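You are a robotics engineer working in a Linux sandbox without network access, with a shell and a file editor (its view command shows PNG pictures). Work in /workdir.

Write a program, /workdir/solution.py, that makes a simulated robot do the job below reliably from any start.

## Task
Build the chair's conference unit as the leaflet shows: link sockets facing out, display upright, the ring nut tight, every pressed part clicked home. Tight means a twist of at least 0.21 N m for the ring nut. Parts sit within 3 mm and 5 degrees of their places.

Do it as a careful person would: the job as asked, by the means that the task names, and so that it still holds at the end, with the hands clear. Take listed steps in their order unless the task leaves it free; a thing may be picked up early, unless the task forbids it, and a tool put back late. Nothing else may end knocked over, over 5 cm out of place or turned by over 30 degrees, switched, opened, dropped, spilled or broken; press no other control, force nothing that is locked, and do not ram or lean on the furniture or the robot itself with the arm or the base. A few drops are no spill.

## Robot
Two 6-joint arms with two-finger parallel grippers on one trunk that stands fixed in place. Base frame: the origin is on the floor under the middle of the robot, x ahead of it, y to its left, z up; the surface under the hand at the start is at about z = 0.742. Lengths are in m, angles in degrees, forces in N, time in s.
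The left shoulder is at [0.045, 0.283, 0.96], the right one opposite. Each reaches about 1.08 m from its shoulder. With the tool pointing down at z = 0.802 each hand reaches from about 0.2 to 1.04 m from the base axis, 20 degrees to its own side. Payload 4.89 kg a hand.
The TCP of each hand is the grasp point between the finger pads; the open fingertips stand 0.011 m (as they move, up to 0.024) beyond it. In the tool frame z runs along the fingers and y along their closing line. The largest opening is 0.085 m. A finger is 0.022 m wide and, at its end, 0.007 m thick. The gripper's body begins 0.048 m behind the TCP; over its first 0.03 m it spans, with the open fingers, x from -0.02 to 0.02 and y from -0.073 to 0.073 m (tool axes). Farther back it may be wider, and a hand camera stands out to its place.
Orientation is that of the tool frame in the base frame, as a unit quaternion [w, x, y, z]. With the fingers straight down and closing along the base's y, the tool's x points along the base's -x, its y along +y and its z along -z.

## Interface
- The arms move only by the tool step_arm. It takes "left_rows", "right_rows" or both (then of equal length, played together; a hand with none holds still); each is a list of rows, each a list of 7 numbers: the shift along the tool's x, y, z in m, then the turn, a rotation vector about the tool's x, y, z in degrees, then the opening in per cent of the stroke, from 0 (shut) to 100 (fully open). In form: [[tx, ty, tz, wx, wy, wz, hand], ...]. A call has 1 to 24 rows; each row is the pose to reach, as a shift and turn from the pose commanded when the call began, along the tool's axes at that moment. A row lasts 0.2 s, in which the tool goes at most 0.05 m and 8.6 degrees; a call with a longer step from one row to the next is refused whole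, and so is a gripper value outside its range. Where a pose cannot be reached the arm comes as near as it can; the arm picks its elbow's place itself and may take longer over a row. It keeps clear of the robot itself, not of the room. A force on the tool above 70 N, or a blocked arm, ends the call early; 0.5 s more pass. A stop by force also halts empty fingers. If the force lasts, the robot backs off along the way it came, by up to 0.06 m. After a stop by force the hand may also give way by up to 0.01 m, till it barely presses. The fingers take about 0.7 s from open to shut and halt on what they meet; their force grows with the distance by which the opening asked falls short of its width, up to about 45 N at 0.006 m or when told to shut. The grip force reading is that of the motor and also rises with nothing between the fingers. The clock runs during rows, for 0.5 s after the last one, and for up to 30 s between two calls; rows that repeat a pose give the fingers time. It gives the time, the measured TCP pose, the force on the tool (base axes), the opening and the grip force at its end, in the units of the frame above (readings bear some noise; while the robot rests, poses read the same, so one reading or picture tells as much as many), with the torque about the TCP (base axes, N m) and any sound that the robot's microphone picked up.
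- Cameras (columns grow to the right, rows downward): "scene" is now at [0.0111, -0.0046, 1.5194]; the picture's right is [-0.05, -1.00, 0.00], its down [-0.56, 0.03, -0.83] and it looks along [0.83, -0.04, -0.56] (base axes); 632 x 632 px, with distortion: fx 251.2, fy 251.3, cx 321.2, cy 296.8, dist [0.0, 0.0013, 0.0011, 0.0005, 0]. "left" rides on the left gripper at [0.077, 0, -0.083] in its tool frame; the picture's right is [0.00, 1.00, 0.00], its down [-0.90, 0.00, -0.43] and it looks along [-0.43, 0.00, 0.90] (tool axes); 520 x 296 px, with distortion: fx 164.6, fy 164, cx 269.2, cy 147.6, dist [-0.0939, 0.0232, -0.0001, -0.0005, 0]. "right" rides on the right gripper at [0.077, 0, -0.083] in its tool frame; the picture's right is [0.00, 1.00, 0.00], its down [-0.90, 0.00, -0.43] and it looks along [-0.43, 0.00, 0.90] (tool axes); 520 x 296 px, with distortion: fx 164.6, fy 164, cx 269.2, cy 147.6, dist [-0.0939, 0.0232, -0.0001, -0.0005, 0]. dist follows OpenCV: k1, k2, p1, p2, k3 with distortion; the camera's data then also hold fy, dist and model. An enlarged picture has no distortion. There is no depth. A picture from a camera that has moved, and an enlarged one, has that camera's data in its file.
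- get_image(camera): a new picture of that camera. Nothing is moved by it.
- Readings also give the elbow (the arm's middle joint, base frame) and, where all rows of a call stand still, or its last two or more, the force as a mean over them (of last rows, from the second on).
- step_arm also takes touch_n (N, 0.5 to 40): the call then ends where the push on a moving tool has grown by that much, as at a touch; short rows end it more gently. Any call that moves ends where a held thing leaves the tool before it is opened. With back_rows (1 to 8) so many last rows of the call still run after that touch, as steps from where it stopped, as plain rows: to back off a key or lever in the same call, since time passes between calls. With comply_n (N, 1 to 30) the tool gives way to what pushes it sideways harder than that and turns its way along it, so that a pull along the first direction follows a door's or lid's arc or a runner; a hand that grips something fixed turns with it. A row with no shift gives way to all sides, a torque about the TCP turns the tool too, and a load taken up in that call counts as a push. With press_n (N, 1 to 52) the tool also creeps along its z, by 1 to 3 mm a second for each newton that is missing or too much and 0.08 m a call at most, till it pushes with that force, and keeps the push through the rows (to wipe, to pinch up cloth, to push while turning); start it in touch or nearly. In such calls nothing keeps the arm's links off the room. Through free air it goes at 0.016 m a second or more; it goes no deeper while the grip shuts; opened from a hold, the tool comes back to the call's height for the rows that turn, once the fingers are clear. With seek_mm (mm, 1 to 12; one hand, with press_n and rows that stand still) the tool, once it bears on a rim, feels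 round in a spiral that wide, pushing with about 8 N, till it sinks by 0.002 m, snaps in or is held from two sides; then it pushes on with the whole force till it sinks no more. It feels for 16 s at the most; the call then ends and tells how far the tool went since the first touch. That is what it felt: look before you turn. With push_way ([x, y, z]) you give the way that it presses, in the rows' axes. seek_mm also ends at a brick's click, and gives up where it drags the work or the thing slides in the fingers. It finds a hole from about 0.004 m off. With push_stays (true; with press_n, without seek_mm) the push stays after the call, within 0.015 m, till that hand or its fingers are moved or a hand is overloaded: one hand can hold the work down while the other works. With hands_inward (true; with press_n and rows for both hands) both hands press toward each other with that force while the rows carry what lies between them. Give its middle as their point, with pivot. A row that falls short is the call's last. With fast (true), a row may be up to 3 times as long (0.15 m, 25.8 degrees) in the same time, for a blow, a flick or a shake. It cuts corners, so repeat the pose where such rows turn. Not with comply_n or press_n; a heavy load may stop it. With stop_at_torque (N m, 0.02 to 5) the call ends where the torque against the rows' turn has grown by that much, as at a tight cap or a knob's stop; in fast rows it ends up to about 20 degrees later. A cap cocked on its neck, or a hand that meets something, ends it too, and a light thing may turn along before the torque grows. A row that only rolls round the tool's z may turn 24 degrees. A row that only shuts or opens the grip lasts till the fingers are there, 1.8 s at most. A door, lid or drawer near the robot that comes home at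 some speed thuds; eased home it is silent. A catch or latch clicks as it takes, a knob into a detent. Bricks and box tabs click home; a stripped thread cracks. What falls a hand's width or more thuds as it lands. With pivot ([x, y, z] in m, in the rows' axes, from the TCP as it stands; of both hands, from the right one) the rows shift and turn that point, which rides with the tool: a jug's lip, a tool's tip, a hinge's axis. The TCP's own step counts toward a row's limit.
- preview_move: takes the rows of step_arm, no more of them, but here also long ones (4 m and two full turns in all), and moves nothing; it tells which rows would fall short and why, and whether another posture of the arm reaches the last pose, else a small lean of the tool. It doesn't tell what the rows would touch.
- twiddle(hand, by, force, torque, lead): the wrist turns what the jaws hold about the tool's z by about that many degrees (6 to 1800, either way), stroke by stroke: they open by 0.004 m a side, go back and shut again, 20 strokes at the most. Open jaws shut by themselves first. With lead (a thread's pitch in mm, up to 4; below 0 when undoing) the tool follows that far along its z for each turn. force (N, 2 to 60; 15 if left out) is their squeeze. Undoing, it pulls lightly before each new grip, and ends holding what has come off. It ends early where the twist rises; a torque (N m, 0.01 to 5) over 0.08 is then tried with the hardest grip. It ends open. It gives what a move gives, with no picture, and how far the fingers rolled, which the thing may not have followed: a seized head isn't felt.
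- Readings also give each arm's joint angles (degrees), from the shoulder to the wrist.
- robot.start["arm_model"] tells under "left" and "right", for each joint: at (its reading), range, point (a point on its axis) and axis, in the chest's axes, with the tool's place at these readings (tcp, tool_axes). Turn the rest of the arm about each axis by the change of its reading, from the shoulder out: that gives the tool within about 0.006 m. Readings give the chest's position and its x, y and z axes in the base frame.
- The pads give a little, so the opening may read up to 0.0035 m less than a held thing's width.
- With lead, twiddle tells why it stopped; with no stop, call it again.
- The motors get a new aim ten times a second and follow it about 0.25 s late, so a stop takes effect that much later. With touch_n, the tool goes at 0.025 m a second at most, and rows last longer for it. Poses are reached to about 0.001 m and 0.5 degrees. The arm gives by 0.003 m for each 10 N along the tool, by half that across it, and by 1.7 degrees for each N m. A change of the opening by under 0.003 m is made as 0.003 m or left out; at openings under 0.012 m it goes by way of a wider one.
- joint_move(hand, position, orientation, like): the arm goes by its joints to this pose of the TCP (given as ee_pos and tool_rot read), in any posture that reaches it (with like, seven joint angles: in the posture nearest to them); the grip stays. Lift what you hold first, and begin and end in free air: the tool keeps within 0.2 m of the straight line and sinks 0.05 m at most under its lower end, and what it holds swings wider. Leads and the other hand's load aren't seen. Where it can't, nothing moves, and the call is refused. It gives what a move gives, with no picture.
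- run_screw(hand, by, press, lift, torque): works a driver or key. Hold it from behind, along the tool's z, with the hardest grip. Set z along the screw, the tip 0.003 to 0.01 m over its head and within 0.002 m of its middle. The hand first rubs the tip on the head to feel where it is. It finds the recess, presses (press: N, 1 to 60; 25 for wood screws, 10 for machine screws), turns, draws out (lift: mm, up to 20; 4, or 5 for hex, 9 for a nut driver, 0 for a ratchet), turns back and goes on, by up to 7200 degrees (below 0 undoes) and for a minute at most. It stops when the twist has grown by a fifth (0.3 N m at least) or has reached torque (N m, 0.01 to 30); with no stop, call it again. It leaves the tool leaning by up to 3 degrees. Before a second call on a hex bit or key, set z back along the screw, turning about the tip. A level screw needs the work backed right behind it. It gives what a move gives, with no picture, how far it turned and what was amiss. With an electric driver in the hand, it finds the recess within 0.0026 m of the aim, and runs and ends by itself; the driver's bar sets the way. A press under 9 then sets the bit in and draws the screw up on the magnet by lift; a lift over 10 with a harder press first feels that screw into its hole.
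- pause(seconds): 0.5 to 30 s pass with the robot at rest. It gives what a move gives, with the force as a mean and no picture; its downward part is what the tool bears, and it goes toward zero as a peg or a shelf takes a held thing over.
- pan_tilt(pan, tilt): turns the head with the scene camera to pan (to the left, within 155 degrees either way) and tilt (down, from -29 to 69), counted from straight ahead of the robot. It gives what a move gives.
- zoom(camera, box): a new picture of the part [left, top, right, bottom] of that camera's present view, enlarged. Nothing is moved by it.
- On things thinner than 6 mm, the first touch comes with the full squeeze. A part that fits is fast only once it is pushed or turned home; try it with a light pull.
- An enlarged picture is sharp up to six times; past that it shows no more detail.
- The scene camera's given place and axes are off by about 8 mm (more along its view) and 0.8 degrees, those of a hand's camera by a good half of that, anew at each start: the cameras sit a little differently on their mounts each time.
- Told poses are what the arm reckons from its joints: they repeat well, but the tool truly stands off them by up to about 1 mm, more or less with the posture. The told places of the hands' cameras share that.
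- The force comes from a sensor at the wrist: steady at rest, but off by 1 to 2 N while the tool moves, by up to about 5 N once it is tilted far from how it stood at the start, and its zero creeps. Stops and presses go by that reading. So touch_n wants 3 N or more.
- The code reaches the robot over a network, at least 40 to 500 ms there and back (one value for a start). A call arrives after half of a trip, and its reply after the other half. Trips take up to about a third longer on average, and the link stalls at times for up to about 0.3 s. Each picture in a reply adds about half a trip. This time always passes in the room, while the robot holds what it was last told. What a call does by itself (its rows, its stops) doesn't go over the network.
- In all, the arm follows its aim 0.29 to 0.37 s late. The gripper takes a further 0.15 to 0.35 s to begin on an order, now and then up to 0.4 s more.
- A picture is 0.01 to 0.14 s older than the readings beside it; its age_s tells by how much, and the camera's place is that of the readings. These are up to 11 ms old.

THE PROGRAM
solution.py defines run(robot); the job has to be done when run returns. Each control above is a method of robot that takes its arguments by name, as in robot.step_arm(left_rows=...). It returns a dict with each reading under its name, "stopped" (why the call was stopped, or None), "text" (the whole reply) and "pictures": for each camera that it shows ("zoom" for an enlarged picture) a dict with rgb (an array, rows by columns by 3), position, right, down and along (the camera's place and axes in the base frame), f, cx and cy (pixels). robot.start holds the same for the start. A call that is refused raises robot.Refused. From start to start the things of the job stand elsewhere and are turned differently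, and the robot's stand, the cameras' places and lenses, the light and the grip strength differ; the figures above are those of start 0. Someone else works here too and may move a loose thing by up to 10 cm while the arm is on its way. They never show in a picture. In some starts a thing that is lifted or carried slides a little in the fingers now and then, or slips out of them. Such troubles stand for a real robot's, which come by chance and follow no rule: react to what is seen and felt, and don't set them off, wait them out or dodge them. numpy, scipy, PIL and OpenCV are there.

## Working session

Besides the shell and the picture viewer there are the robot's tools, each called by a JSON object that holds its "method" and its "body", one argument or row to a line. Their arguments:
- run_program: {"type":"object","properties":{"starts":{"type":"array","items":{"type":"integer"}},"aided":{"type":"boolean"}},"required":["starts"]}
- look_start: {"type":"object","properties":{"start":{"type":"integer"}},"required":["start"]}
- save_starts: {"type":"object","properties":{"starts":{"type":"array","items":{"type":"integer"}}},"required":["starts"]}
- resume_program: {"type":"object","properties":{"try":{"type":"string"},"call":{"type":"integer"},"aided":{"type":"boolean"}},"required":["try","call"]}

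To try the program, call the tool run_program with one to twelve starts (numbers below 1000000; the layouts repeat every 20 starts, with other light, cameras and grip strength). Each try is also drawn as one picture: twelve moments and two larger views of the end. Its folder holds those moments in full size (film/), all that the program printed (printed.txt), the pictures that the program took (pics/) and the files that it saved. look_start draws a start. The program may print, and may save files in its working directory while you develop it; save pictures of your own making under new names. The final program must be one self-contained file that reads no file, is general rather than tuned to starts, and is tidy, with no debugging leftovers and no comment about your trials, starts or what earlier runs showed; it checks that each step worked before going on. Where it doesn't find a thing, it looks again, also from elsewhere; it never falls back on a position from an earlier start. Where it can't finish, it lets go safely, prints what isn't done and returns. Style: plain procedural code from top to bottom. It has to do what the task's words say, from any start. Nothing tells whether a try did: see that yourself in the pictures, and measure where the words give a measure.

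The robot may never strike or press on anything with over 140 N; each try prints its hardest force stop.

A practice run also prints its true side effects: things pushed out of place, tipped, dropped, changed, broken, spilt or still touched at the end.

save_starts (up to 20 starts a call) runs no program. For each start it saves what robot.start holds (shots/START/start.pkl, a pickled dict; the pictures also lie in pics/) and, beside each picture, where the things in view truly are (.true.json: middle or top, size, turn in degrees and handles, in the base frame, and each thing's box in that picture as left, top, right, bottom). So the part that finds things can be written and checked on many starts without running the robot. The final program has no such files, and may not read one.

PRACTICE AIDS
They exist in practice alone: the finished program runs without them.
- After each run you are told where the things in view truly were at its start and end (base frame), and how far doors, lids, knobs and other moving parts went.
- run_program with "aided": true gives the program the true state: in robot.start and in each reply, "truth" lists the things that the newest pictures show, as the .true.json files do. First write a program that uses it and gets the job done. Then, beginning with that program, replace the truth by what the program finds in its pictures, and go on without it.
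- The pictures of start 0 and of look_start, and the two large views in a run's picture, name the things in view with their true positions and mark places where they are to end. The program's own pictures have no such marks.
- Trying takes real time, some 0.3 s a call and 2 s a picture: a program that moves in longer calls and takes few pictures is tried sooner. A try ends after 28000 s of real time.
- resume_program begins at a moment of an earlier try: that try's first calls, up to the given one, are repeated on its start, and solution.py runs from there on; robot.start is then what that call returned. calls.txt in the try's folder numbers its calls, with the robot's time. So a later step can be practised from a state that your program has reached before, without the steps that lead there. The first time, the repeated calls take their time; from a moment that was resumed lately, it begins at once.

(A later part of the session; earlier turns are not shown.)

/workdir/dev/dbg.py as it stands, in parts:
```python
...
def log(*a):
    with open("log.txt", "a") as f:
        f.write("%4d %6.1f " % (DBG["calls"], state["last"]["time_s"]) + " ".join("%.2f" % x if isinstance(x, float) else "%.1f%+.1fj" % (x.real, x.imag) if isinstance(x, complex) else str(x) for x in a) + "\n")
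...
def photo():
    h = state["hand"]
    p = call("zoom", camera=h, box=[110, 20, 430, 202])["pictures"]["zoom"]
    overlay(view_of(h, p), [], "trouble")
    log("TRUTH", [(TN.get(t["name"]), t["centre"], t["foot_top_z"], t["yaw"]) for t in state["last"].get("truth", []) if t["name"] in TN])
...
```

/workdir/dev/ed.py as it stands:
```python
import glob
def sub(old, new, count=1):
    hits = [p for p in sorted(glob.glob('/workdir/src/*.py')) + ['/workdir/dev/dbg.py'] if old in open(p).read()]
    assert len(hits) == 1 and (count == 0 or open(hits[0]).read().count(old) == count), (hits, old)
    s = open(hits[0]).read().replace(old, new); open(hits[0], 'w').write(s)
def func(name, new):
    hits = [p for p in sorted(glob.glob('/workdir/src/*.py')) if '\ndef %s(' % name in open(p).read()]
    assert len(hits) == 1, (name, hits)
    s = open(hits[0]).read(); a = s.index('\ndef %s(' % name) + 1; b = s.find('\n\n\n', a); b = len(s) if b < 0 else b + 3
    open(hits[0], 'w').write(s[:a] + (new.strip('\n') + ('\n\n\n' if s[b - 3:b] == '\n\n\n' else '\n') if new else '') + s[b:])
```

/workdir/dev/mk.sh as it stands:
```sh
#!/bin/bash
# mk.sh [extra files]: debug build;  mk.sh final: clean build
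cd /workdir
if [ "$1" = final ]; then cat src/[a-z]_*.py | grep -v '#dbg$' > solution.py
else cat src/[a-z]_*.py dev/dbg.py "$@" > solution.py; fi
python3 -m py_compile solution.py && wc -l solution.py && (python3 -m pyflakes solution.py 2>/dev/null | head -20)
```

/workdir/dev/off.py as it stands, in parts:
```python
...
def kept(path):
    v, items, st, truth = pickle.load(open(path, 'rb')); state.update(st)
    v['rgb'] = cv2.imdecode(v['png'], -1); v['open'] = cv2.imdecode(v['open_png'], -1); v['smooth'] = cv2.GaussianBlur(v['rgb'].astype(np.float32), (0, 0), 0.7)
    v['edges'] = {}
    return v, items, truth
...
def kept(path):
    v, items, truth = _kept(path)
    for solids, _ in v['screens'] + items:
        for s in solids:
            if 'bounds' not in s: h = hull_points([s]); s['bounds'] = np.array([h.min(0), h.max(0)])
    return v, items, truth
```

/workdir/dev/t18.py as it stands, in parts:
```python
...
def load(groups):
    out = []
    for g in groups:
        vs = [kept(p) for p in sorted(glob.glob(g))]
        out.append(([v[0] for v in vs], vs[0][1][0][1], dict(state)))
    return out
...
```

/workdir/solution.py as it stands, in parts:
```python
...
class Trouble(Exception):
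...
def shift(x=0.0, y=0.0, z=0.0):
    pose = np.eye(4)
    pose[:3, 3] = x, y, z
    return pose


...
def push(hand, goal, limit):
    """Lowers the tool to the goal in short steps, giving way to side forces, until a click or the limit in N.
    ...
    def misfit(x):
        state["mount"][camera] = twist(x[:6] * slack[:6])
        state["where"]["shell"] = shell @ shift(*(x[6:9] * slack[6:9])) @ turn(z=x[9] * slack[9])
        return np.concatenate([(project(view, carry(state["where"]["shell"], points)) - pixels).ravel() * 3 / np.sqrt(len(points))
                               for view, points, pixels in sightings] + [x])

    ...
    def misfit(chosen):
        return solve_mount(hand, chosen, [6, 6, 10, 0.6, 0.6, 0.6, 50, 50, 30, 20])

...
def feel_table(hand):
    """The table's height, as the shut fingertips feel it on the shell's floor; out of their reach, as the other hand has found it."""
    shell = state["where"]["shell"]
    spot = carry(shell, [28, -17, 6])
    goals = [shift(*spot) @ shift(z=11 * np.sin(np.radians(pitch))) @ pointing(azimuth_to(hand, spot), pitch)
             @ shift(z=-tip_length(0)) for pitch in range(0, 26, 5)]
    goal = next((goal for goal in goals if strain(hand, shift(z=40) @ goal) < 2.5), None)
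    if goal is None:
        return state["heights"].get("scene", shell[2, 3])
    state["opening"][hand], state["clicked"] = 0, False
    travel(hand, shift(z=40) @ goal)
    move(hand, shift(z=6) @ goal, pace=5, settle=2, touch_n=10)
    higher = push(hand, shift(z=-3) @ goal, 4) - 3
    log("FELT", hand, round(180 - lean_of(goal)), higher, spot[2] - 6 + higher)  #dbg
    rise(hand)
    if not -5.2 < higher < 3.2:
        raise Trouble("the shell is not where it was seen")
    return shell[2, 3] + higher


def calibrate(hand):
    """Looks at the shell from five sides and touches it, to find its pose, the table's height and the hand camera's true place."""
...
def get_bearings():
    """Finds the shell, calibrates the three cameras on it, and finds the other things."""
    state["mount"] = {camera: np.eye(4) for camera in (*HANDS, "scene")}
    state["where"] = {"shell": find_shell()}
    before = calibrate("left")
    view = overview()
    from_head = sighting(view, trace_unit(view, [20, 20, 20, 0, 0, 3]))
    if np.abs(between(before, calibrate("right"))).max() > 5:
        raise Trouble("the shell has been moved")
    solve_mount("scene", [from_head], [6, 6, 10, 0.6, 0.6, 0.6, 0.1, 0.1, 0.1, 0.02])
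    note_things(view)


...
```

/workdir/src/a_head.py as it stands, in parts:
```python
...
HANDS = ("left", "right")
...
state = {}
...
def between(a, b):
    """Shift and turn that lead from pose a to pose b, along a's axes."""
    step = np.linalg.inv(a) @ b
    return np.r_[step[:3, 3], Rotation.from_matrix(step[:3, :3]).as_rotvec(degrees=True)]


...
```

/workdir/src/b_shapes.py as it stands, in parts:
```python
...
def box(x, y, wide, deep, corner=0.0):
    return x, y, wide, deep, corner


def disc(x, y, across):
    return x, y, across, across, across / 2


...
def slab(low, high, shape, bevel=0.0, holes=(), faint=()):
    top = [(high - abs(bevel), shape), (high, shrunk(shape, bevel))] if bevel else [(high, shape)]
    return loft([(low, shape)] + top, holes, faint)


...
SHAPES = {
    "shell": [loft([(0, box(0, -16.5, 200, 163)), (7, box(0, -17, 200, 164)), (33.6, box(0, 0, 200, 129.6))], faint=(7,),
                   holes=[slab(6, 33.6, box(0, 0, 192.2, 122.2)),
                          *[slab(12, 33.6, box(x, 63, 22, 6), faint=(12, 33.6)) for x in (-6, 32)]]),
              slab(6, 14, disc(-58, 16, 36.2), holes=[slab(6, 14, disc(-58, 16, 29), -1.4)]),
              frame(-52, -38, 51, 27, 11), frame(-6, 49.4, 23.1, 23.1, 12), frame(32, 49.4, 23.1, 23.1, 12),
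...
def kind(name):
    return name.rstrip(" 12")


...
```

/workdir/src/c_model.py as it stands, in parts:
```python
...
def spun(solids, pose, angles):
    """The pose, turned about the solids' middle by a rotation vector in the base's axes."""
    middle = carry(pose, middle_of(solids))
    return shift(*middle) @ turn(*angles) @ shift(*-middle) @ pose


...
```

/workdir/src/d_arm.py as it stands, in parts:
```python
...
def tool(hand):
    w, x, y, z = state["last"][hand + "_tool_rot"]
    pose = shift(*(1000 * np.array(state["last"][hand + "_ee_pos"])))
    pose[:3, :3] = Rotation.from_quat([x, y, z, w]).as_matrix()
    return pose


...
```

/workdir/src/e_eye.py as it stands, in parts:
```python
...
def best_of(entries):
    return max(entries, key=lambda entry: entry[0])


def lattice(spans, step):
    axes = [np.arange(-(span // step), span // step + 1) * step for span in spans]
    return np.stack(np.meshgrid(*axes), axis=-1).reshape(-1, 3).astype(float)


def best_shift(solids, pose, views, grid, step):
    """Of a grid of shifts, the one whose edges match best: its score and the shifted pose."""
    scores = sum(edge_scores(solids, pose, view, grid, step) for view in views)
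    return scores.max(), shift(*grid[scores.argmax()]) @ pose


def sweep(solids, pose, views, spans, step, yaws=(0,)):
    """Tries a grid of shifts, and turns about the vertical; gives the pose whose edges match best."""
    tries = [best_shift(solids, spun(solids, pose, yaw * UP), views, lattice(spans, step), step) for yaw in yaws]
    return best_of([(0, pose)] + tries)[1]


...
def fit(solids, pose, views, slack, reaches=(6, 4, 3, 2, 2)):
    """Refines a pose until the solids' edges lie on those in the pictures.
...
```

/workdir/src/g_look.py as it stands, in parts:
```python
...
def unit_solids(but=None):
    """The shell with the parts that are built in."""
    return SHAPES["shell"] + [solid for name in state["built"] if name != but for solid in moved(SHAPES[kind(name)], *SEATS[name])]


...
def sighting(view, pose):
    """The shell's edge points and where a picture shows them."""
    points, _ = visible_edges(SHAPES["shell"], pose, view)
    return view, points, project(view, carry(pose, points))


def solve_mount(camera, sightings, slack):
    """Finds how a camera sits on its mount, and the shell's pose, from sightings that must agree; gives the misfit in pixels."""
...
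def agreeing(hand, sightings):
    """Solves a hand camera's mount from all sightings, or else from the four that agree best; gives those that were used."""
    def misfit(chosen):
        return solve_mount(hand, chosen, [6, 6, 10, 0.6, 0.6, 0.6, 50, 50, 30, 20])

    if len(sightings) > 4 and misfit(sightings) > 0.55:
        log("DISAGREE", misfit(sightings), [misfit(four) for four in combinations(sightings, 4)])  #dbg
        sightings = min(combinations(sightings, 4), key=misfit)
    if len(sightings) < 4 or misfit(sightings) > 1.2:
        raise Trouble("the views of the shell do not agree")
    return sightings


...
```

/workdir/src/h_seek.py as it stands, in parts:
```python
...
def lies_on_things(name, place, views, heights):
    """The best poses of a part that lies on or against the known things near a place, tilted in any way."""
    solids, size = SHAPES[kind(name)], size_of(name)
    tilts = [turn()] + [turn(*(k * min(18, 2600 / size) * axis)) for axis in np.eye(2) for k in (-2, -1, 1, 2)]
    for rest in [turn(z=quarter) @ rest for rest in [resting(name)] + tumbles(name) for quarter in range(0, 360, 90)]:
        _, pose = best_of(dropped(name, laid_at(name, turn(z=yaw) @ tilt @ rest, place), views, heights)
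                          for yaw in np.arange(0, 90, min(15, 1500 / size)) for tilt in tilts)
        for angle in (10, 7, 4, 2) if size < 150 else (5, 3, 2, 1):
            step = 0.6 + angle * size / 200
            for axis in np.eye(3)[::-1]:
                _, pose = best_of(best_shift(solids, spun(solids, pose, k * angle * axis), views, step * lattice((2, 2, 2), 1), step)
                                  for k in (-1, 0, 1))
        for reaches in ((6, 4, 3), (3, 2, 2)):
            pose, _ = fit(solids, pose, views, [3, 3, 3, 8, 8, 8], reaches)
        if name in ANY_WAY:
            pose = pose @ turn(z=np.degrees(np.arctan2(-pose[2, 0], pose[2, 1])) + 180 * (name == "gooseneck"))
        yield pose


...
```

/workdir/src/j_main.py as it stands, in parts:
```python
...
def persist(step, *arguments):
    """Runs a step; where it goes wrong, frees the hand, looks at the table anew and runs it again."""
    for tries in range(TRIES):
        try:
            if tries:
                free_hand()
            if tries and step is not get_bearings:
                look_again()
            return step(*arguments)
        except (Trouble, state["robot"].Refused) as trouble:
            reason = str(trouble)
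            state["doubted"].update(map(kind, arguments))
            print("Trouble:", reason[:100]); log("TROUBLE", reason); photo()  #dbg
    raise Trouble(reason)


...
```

View /workdir/pics/m.png

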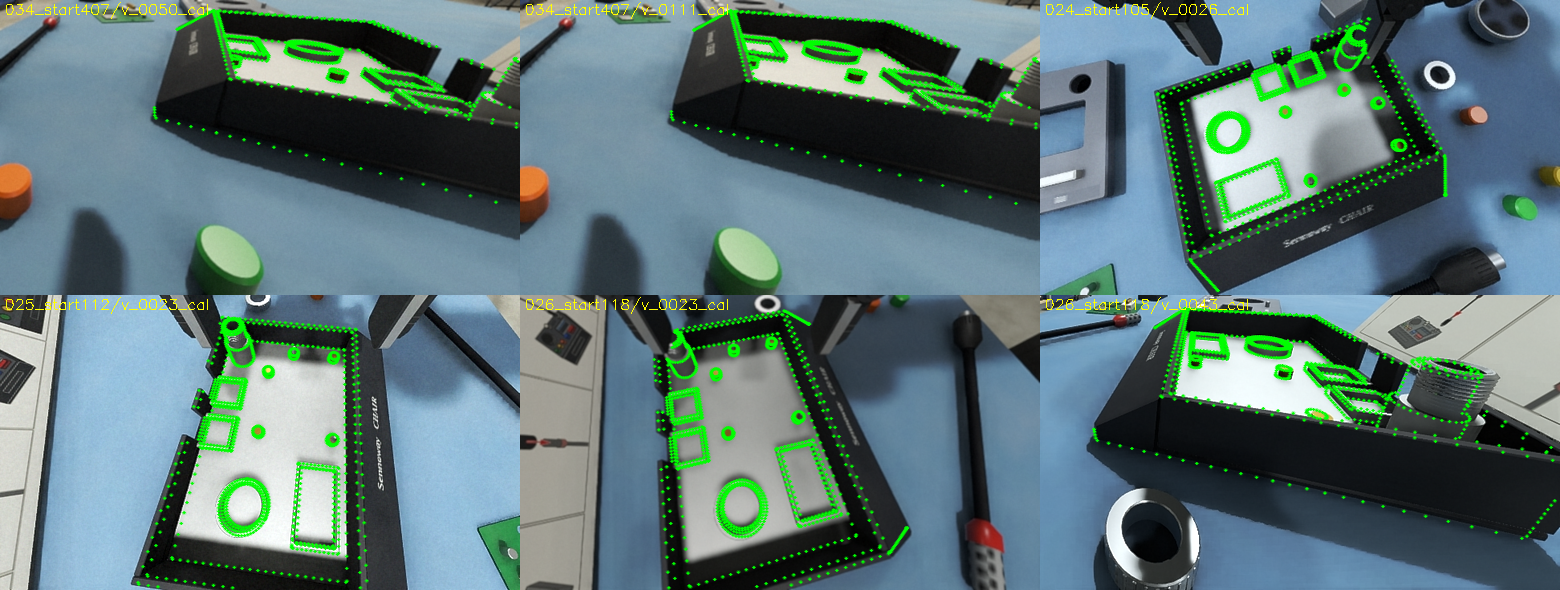

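```bash
cd /workdir && cat > dev/t36.py <<'EOF'
exec(open('/workdir/dev/off.py').read())
import os
sl = [6, 6, 10, 0.6, 0.6, 0.6, 50, 50, 30, 20]; sz = sl[:8] + [0.02, 20]
def one(run):
    files = sorted(glob.glob(run + '/v_*_cal.pkl'))[-10:]
    res = {}
    for k in (0, 5):
        S = []
        for f in files[k:k + 5]:
            v, items, _ = kept(f); S.append(sighting(v, items[0][1]))
        hand = v['camera']
        def fixed(S):
            state['where']['shell'][2, 3] = 741.7
            m = solve_mount(hand, S, sz); return m, state['where']['shell'].copy()
        m0 = solve_mount(hand, S, sl); z0 = state['where']['shell'][2, 3]
        a = fixed(S)
        b = a if a[0] < 0.55 else min((fixed(f) for f in combinations(S, 4)), key=lambda e: e[0])
        solve_mount(hand, min(combinations(S, 4), key=lambda f: solve_mount(hand, f, sl)), sl)
        S2 = []
        for v, _, _ in S:
            pose, share = fit(SHAPES['shell'], sweep(SHAPES['shell'], state['where']['shell'], [v], (3, 3, 2), 1), [v], [3, 3, 3, 1, 1, 1], (4, 3, 2, 2, 2))
            S2.append(sighting(v, pose))
        m1 = solve_mount(hand, S2, sl); z1 = state['where']['shell'][2, 3]
        res[hand] = (a, b, fixed(S2), m0, z0, m1, z1)
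    return res
R = {r: one(r) for r in sorted(glob.glob('/workdir/runs/02[4-7]_*') + glob.glob('/workdir/runs/03[1-4]_*'))}
for i in range(3):
    D = np.array([between(r['left'][i][1], r['right'][i][1])[[0, 1, 5]] for r in R.values()])
    print(i, D.mean(0), D.std(0), np.abs(D - D.mean(0)).max(0), np.percentile([r[h][i][0] for r in R.values() for h in HANDS], [50, 90, 100]))
A = np.array([r[h][3:] for r in R.values() for h in HANDS])
print(np.percentile(A, [0, 5, 50, 95, 100], axis=0))
EOF
export OMP_NUM_THREADS=1; time python3 dev/t36.py
```

```text
0 [-0.1  -0.05 -0.05] [0.58 0.6  0.2 ] [1.9  1.85 0.58] [0.34 0.56 0.97]
1 [-0.11 -0.07 -0.03] [0.56 0.56 0.18] [1.44 1.83 0.5 ] [0.33 0.47 0.55]
2 [-0.07 -0.04 -0.04] [0.53 0.55 0.17] [1.5  1.63 0.56] [0.32 0.43 0.61]
[[  0.18 740.72   0.17 740.68]
 [  0.2  741.23   0.19 741.12]
 [  0.27 742.42   0.26 742.4 ]
 [  0.72 743.54   0.42 743.38]
 [  0.96 746.18   0.59 745.26]]
real	1m14.562s
user	1m13.376s
sys	0m1.094s
```

```bash
cd /workdir && python3 - <<'EOF'
exec(open('dev/ed.py').read())
sub('if len(sightings) > 4 and misfit(sightings) > 0.55:','if len(sightings) > 4 and misfit(sightings) > 0.8:')
sub('higher = push(hand, shift(z=-3) @ goal, 4) - 3','higher = push(hand, shift(z=-5) @ goal, 4) - 5')
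sub('if not -5.2 < higher < 3.2:','if not -7.2 < higher < 5:')
sub('''if np.abs(between(before, calibrate("right"))).max() > 5:''','''if (np.abs(between(before, calibrate("right"))) > [5, 5, 3.5, 5, 5, 5]).any():''')
EOF
bash dev/mk.sh final; grep -nE "dbg|log\(|overlay|print\(|pickle|open\(|truth|trial|start [0-9]" solution.py; python3 -m pyflakes solution.py; awk 'length > 135' solution.py | wc -l; cat src/b_shapes.py
```

```text
1852 solution.py
1844:        print("The conference unit is built.")
1846:        print(f"Stopped, because {trouble}. Not done: {', '.join(to_do)}.")
1852:        print(f"The hands could not be taken clear: {trouble}.")
1
# ---------------------------------------------------------------- the parts

def box(x, y, wide, deep, corner=0.0):
    return x, y, wide, deep, corner


def disc(x, y, across):
    return x, y, across, across, across / 2


def shrunk(shape, by):
    x, y, wide, deep, corner = shape
    return x, y, wide - 2 * by, deep - 2 * by, max(corner - by, 0)


def loft(levels, holes=(), faint=()):
    """A solid through shapes at rising heights; at the faint heights no edge shows in pictures."""
    corners = [(x + side * wide / 2, y + side * deep / 2, z) for z, (x, y, wide, deep, _) in levels for side in (-1, 1)]
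    return {"z": np.array([z for z, _ in levels], float), "shapes": np.array([shape for _, shape in levels], float),
            "bounds": np.array([np.min(corners, axis=0), np.max(corners, axis=0)]),
            "shown": [z not in faint for z, _ in levels], "holes": holes}


def slab(low, high, shape, bevel=0.0, holes=(), faint=()):
    top = [(high - abs(bevel), shape), (high, shrunk(shape, bevel))] if bevel else [(high, shape)]
    return loft([(low, shape)] + top, holes, faint)


def turned(profile, holes=(), faint=()):
    return loft([(z, disc(0, 0, across)) for z, across in profile], holes, faint)


def bore(shape):
    """A chamfered hole in a part's underside."""
    return loft([(0, shrunk(shape, -1)), (1, shape), (7, shape)], faint=(7,))


def frame(x, y, wide, deep, high):
    return slab(6, high, box(x, y, wide + 5.3, deep + 5.3), holes=[slab(6, high, box(x, y, wide, deep))])


SHAPES = {
    "shell": [loft([(0, box(0, -16.5, 200, 163)), (7, box(0, -17, 200, 164)), (33.6, box(0, 0, 200, 129.6))], faint=(7,),
                   holes=[slab(6, 33.6, box(0, 0, 192.2, 122.2)),
                          *[slab(12, 33.6, box(x, 63, 22, 6), faint=(12, 33.6)) for x in (-6, 32)]]),
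              slab(6, 14, disc(-58, 16, 36.2), holes=[slab(6, 14, disc(-58, 16, 29), -1.4)]),
              frame(-52, -38, 51, 27, 11), frame(-6, 49.4, 23.1, 23.1, 12), frame(32, 49.4, 23.1, 23.1, 12),
              *[slab(6, 12.7, disc(x, y, 8.8)) for x, y in ((-2, 15), (58, 15), (82, -49), (-2, -49), (82, -8))],
              slab(6, 34, disc(74, 44, 22)),
              slab(34, 53, disc(74, 44, 17.6), 1.2, [slab(35, 53, disc(74, 44, 12.4), faint=(35,))], faint=(34,))],
    "driver": [turned([(0, 25.8), (1.2, 28.1), (11.8, 28.1), (20.6, 45.8), (29.6, 45.8), (30.5, 43.6)], faint=(30.5,),
                      holes=[turned([(23.6, 13.8), (30.5, 40)], faint=(30.5,))])],
    "ballast": [loft([(0, box(0, 0, 46, 24, 0.5)), (1, box(0, 0, 48, 26, 1.5)), (21, box(0, 0, 48, 26, 1.5)),
                      (22, box(0, 0, 46, 24, 0.5))])],
    "socket": [slab(0, 20.3, box(0, 0, 21.7, 21.7)), slab(7.5, 20, box(0, 13.5, 17.8, 5))],
    "board": [slab(0, 2, box(0, 0, 100, 80, 2), 0, [slab(0, 2, disc(x, y, 6), faint=(0,)) for x, y in ((-42, -32), (42, 9))],
                   faint=(0,)),
              slab(2, 11.1, box(0, 21, 40, 18)), slab(11.1, 17.3, box(0, 21, 28, 6), 0.7),
              slab(2, 3, box(-8, -14, 17.4, 17.4), faint=(2,)), slab(2, 3, box(-34, -6, 8.4, 14.3), faint=(2,)),
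              slab(2, 4.5, box(26, -22, 23.6, 17.4)),
              *[slab(2, 8, disc(x, y, 6)) for x, y in ((-30, 20), (-38, 14), (34, 30))]],
    "display": [slab(0, 14, box(0, 0, 76, 42, 2), 0.6), slab(14, 14.02, box(0, 14, 68, 6), faint=(14,))],
    "cover": [slab(5, 12, box(0, 0, 199.3, 129.5, 2), faint=(5,),
                   holes=[slab(5, 12, shape, faint=(5,)) for shape in (disc(-58, 16, 50.2), box(40, 4, 79.2, 45.2, 1), disc(74, 44, 20))]),
              *[slab(12, 17.6, disc(x, -41, 7.8)) for x in (-80, -52, -24)],
              slab(12, 17.6, box(14, -41, 12.2, 7.2)), slab(12, 17.6, box(64, -41, 32, 7.2)),
              slab(12, 20.5, disc(-8, 46, 4.8))],
    "grille": [turned([(0, 46), (1.5, 48.6), (5, 48.6)]), slab(5, 14, disc(0, 0, 54.7), 1.5),
               turned([(14, 48.6), (14.3, 48.6)], faint=(14,))],
    "nut": [slab(0, 10, disc(0, 0, 29.4), holes=[slab(0, 10, disc(0, 0, 19))])],
    "knob": [turned([(0, 20), (1.5, 20.6), (12.5, 20.6), (13.9, 20), (15, 17.8)], [bore(disc(0, 0, 6.2))], faint=(1.5, 12.5, 15))],
    "red key": [slab(0, 12, box(0, 0, 44, 18, 2), 1.2, [bore(box(0, 0, 32.5, 7.4))])],
    "blue key": [slab(0, 12, box(0, 0, 24, 18, 2), 1.2, [bore(box(0, 0, 12.4, 7.4))])],
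    "orange key": [slab(0, 12, disc(0, 0, 16.9), 1.2, [bore(disc(0, 0, 8.2))])],
    "yellow key": [slab(0, 12, disc(0, 0, 16.9), 1.2, [bore(disc(0, 0, 8.2))])],
    "green key": [slab(0, 12, disc(0, 0, 16.9), 1.2, [bore(disc(0, 0, 8.2))])],
    "gooseneck": [turned([(0, 9.6), (1.1, 11.8), (12, 11.8)], faint=(12,)), turned([(12, 20.4), (42, 20), (56, 10)], faint=(42,)),
                  turned([(56, 8), (216, 7.6)], faint=(56,)), turned([(216, 9), (224, 18), (234, 16)], faint=(216, 224)),
                  turned([(234, 14.9), (260, 14.9), (262, 11)], faint=(234, 260))],
    "foam": [turned([(0, 26), (28.5, 26), (33.5, 24), (37.7, 18.4), (40.3, 10), (41, 1)], faint=(28.5, 33.5, 37.7, 40.3, 41),
                    holes=[turned([(0, 18.5), (1.7, 15.2), (28, 15.2)], faint=(0, 1.7, 28))])],
    "leaflet": [loft([(0, box(0, 65, 424, 190)), (264, box(0, 119, 424, 4))])],
}
# The parts in the leaflet's order, with their seats in the shell's frame.
SEATS = {
    "driver": (-58, 16, 6), "ballast": (-52, -38, 6), "socket 1": (-6, 49.4, 6), "socket 2": (32, 49.4, 6),
    "board": (40, -17, 13), "display": (40, 4, 25), "cover": (0, 0, 29), "grille": (-58, 16, 37), "nut": (74, 44, 42),
    "knob": (-8, 46, 42.5), "red key": (64, -41, 42.5), "blue key": (14, -41, 42.5), "orange key": (-24, -41, 42.5),
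    "yellow key": (-52, -41, 42.5), "green key": (-80, -41, 42.5), "gooseneck": (74, 44, 41), "foam": (74, 44, 274.5),
}
# Heights above its seat at which a part may first touch, and below which it has found its way in.
DEPTHS = {
    "driver": (9, 3), "ballast": (6, 2.5), "socket": (7, 3), "board": (7, 2.2), "display": (7, 4), "cover": (7, 4),
    "grille": (6, 3.7), "nut": (11, 8.5), "knob": (8, 4.5), "red key": (6, 2.5), "blue key": (6, 2.5), "orange key": (6, 2.5),
    "yellow key": (6, 2.5), "green key": (6, 2.5), "gooseneck": (12, 6), "foam": (29, 10),
}
PRESSED = ("display", "grille", "knob", "red key", "blue key", "orange key", "yellow key", "green key", "gooseneck", "foam")
ROUND = ("driver", "grille", "nut", "knob", "orange key", "yellow key", "green key", "foam")
ANY_WAY = ROUND + ("gooseneck",)
TWO_WAY = ("ballast", "red key", "blue key")
LYING = shift(z=9.3) @ turn(y=90.4) @ shift(z=-131) @ turn(z=-90)


def kind(name):
    return name.rstrip(" 12")


def resting(name):
    """A part's pose as it lies on the table, counted from the table's point under its middle."""
    return LYING if name == "gooseneck" else np.eye(4)


def tumbles(name):
    """The other ways in which a part can come to lie when it falls."""
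    if name in ("board", "cover", "gooseneck"):
        return []
    sides = [turn(x=65 if name == "driver" else 90), turn(y=90), turn(x=-90), turn(y=-90)]
    return sides[:1 if name in ROUND else 2 if name in TWO_WAY else 4] + [turn(x=180)] * (name not in ("ballast", "nut", "foam"))


def fallen(name, pose):
    return name != "gooseneck" and lean_of(pose) > 15
python3.13: No module named pyflakes
```

```bash
cd /workdir && cat > dev/lint.py <<'EOF'
import ast, builtins, symtable, re
src = open('/workdir/solution.py').read(); tree = ast.parse(src)
top = symtable.symtable(src, 's', 'exec')
defined = {s.get_name() for s in top.get_symbols() if s.is_assigned() or s.is_imported() or s.is_namespace()}
used = set()
def walk(t):
    for s in t.get_symbols():
        if s.is_referenced() and (s.is_global() or t is top):
            used.add(s.get_name())
            if s.get_name() not in defined and not hasattr(builtins, s.get_name()): print('UNDEFINED', t.get_name(), s.get_name())
    for c in t.get_children(): walk(c)
walk(top)
print('unused top', defined - used)
for f in ast.walk(tree):
    if isinstance(f, ast.FunctionDef):
        st = {n.id for n in ast.walk(f) if isinstance(n, ast.Name) and isinstance(n.ctx, ast.Store)} | {a.arg for a in f.args.args}
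        ld = {n.id for n in ast.walk(f) if isinstance(n, ast.Name) and isinstance(n.ctx, ast.Load)}
        if st - ld - {'_'}: print('unused local', f.name, st - ld - {'_'})
keys = re.findall(r'state\["([^"]+)"\]', src)
print({k: keys.count(k) for k in set(keys)})
print([i + 1 for i, l in enumerate(src.splitlines()) if len(l) > 132 or l != l.rstrip()])
EOF
python3 dev/lint.py; awk 'length > 132 {print FILENAME": "FNR": "$0}' src/*
```

```text
unused top {'run'}
{'portrait': 4, 'load': 16, 'heights': 5, 'tare': 2, 'where': 37, 'doubted': 3, 'mount': 4, 'shoulder': 9, 'opening': 9, 'clicked': 10, 'table': 13, 'tried': 2, 'robot': 2, 'lens': 3, 'last': 8, 'overview': 3, 'slides': 2, 'aim': 18, 'built': 6, 'hand': 6}
[145, 884, 980, 1371, 1553]
src/b_shapes.py: 64:                    holes=[slab(5, 12, shape, faint=(5,)) for shape in (disc(-58, 16, 50.2), box(40, 4, 79.2, 45.2, 1), disc(74, 44, 20))]),
src/g_look.py: 10:     return [(unit_solids() if name == "shell" else SHAPES[kind(name)], pose) for name, pose in state["where"].items() if name != but]
src/g_look.py: 108:     """The table's height, as the shut fingertips feel it on the shell's floor; out of their reach, as the other hand has found it."""
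src/g_look.py: 144:     log("SEEN", hand, between(np.eye(4), state["mount"][hand]), state["where"]["shell"][:3, 3], yaw_of(state["where"]["shell"]))  #dbg
src/g_look.py: 147:     log("CAL", hand, between(np.eye(4), state["mount"][hand]), state["where"]["shell"][:3, 3], yaw_of(state["where"]["shell"]))  #dbg
src/h_seek.py: 98:                 _, pose = best_of(best_shift(solids, spun(solids, pose, k * angle * axis), views, step * lattice((2, 2, 2), 1), step)
src/h_seek.py: 114:     log("lies", [(round(lean_of(pose)), round(pose[2, 3]), round(float(share), 2), round(merit)) for merit, pose, share in sorted(options, key=lambda o: -o[0])[:4]])  #dbg
src/h_seek.py: 124:     log("INSPECT", name, place, carry(pose, middle_of(SHAPES[kind(name)])), lean_of(pose), share, [(t["centre"], t.get("tilt")) for t in trues(name)]); overlay(views[0], [(SHAPES[kind(name)], pose)], "lie" + name)  #dbg
src/h_seek.py: 153:     log("strays", sorted([(round(float(score), 2), place.round().tolist()) for score, place in found if score > 0.05])[::-1][:6])  #dbg
src/i_hand.py: 21:     log("TAKE", name, hand, way["number"], round(180 - lean_of(pose @ grasp)), round(180 - lean_of(way["end"] @ grasp)), way["cost"])  #dbg
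src/i_hand.py: 80:     log("in hand" if "seen" in load else "gripped", between(before, pose), share, "slide", slide, swing, true_off(name, tool(hand) @ load["held"])); overlay(view, [(solids, pose)], ("hand" if "seen" in load else "grip") + name)  #dbg
src/i_hand.py: 86:     load.update(seen=np.linalg.inv(tool(hand)) @ pose, share=share, held=np.linalg.inv(tool(hand)) @ shift(*(-farther * ray)) @ pose)
src/i_hand.py: 293:             log("stroke", run_down, nut_torque(hand), force(hand) - state["tare"], gap(hand), state["last"][hand + "_grip_force"])  #dbg
```

```bash
cd /workdir && python3 - <<'EOF'
exec(open('dev/ed.py').read())
sub('''                   holes=[slab(5, 12, shape, faint=(5,)) for shape in (disc(-58, 16, 50.2), box(40, 4, 79.2, 45.2, 1), disc(74, 44, 20))]),''',
'''                   holes=[slab(5, 12, shape, faint=(5,))
                          for shape in (disc(-58, 16, 50.2), box(40, 4, 79.2, 45.2, 1), disc(74, 44, 20))]),''')
sub('''    return [(unit_solids() if name == "shell" else SHAPES[kind(name)], pose) for name, pose in state["where"].items() if name != but]''',
'''    return [(unit_solids() if name == "shell" else SHAPES[kind(name)], pose)
            for name, pose in state["where"].items() if name != but]''')
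sub('''"""The table's height, as the shut fingertips feel it on the shell's floor; out of their reach, as the other hand has found it."""''',
'''"""The table's height, felt with shut fingers on the shell's floor; out of their reach, as it was last found."""''')
sub('''            step = 0.6 + angle * size / 200
''','''            step = 0.6 + angle * size / 200
            grid = step * lattice((2, 2, 2), 1)
''')
sub('''best_of(best_shift(solids, spun(solids, pose, k * angle * axis), views, step * lattice((2, 2, 2), 1), step)
                                  for k in (-1, 0, 1))''','''best_of(best_shift(solids, spun(solids, pose, k * angle * axis), views, grid, step) for k in (-1, 0, 1))''')
sub('''    load.update(seen=np.linalg.inv(tool(hand)) @ pose, share=share, held=np.linalg.inv(tool(hand)) @ shift(*(-farther * ray)) @ pose)''',
'''    to_tool = np.linalg.inv(tool(hand))
    load.update(seen=to_tool @ pose, held=to_tool @ shift(*(-farther * ray)) @ pose, share=share)''')
sub('''        except (Trouble, state["robot"].Refused) as trouble:
            reason = str(trouble)
            state["doubted"].update(map(kind, arguments))
            print("Trouble:", reason[:100]); log("TROUBLE", reason); photo()  #dbg
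''','''        except (Trouble, ValueError, state["robot"].Refused) as trouble:
            reason = str(trouble).split(";")[0]
            state["doubted"].update(map(kind, arguments))
            print(f"Setback: {reason}.")
            log("TROUBLE", reason); photo()  #dbg
''')
EOF
bash dev/mk.sh final; python3 dev/lint.py; cp -r src old/src_035; cat dev/ends.py dev/check.py; head -c 1500 runs/034_start307/calls.txt; ls runs/034_start307 | grep -v "^v_" | head -40
```

```text
1856 solution.py
unused top {'run'}
{'aim': 18, 'tried': 2, 'portrait': 4, 'overview': 3, 'built': 6, 'heights': 5, 'robot': 2, 'last': 8, 'where': 37, 'hand': 6, 'table': 13, 'tare': 2, 'shoulder': 9, 'slides': 2, 'lens': 3, 'clicked': 10, 'opening': 9, 'doubted': 3, 'load': 16, 'mount': 4}
[]
# contact sheet: the last look at the unit from above (before the foam) and the end of the film
import cv2, glob, sys, json, numpy as np
tiles = []
for d in sys.argv[1:]:
    js = sorted(glob.glob(d + '/pics/*.json'), key=lambda p: int(p.split('/')[-1].split('_')[0]))
    pick = [p for p in js if 1.15 < json.load(open(p))['position'][2] < 1.4 and json.load(open(p))['along'][2] < -0.85]
    a = cv2.imread((pick[0] if pick else js[-2]).replace('.json', '.png'))[::-1, ::-1]
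    h, w = a.shape[:2]; a = cv2.resize(a[:, (w - int(1.2 * h)) // 2:][:, :int(1.2 * h)], (264, 220), interpolation=cv2.INTER_AREA)
    b = cv2.imread(d + '/film.png')[690:830, 220:400]; b = cv2.imread(sorted(glob.glob(d + '/film/*'))[-1])[110:230, 220:370]
    t = np.hstack([a, cv2.resize(b, (275, 220), interpolation=cv2.INTER_CUBIC)]).copy()
    cv2.putText(t, d.split('start')[1], (4, 16), 0, 0.6, (0, 255, 255), 2); tiles.append(t)
tiles += [0 * tiles[0]] * (-len(tiles) % 3)
cv2.imwrite('/workdir/pics/m.png', np.vstack([np.hstack(tiles[k:k + 3]) for k in range(0, len(tiles), 3)]))
# per run: which pressed parts snapped, nut torque, pecks, time per part
import sys, re
PRESSED = ("display", "grille", "knob", "red key", "blue key", "orange key", "yellow key", "green key", "gooseneck", "foam")
for d in sys.argv[1:]:
    part, snaps, pecks, takes, firm, other = None, set(), {}, {}, None, []
    for line in open(d + '/log.txt'):
        m = re.search(r'TAKE (.*) (left|right) ', line)
        if m: part = m[1]; takes[part] = takes.get(part, 0) + 1
        if 'heard' in line:
            if 'snap' in line or 'click' in line: snaps.add(part)
            else: other.append((part, line.split('heard: ')[1].split()[0]))
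        if ' peck ' in line: pecks[part] = pecks.get(part, 0) + 1
        if ' firm ' in line: firm = line.split('firm')[1].strip()
    print(d[-8:], 'unclicked', [p for p in PRESSED if p not in snaps], 'pecks', {k: v for k, v in pecks.items() if v > 1}, 'takes', {k: v for k, v in takes.items() if v > 1}, re.sub(' +', ' ', firm or '')[-24:], {o[1] for o in other})
1 1.3 s pan_tilt
2 4.5 s step_arm
3 9.1 s step_arm
4 9.2 s zoom
5 9.5 s zoom
6 9.8 s zoom
7 10.0 s zoom
8 10.3 s zoom
9 10.6 s zoom
10 10.8 s zoom
11 11.1 s zoom
12 17.6 s step_arm
13 17.7 s zoom
14 22.1 s step_arm
15 22.2 s zoom
16 26.7 s step_arm
17 26.9 s zoom
18 28.3 s step_arm
19 32.5 s step_arm
20 32.7 s zoom
21 34.1 s step_arm
22 38.3 s step_arm
23 38.5 s zoom
24 39.9 s step_arm
25 44.1 s step_arm
26 44.2 s zoom
27 46.3 s step_arm
28 48.5 s step_arm
29 51.1 s step_arm
30 52.2 s step_arm
31 53.4 s step_arm
32 54.6 s step_arm
33 55.8 s step_arm
34 57.3 s step_arm
35 61.9 s step_arm
36 62.1 s zoom
37 62.4 s zoom
38 62.6 s zoom
39 62.9 s zoom
40 63.2 s zoom
41 63.5 s zoom
42 63.7 s zoom
43 64.0 s zoom
44 72.7 s step_arm
45 74.5 s step_arm
46 74.7 s zoom
47 79.1 s step_arm
48 79.3 s zoom
49 83.8 s step_arm
50 84.0 s zoom
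51 85.4 s step_arm
52 89.2 s step_arm
53 89.4 s zoom
54 90.8 s step_arm
55 95.0 s step_arm
56 95.2 s zoom
57 96.7 s step_arm
58 100.5 s step_arm
59 100.6 s zoom
60 104.3 s step_arm
61 107.3 s step_arm
62 107.5 s zoom
63 113.2 s step_arm
64 115.2 s step_arm
65 120.8 s step_arm
66 122.0 s step_arm
67 122.1 s zoom
68 124.4 s step_arm
69 126.8 s step_arm
70 129.2 s step_arm
71 129.3 s zoom
72 130.8 s step_arm
73 134.8 s step_arm
74 135.0 s zoom
75 135.2 s zoom
76 137.3 s step_arm
77 139.1 s step_arm
78 140.3 s step_arm
79 141.5 s step_arm
80 142.7 s step_arm
81 143.8 s step_arm
82 145.0 s step_arm
83 146.0 s step_arm
84 147.3 s step_arm
85 149.7 s step_arm
86 1calls.txt
film
film.png
log.txt
pics
printed.txt
solution.py
state_0087.pkl
state_0112.pkl
state_0137.pkl
state_0161.pkl
state_0186.pkl
state_0209.pkl
state_0233.pkl
state_0255.pkl
state_0345.pkl
state_0367.pkl
state_0387.pkl
state_0407.pkl
state_0428.pkl
state_0448.pkl
state_0468.pkl
state_0494.pkl
state_0524.pkl
```

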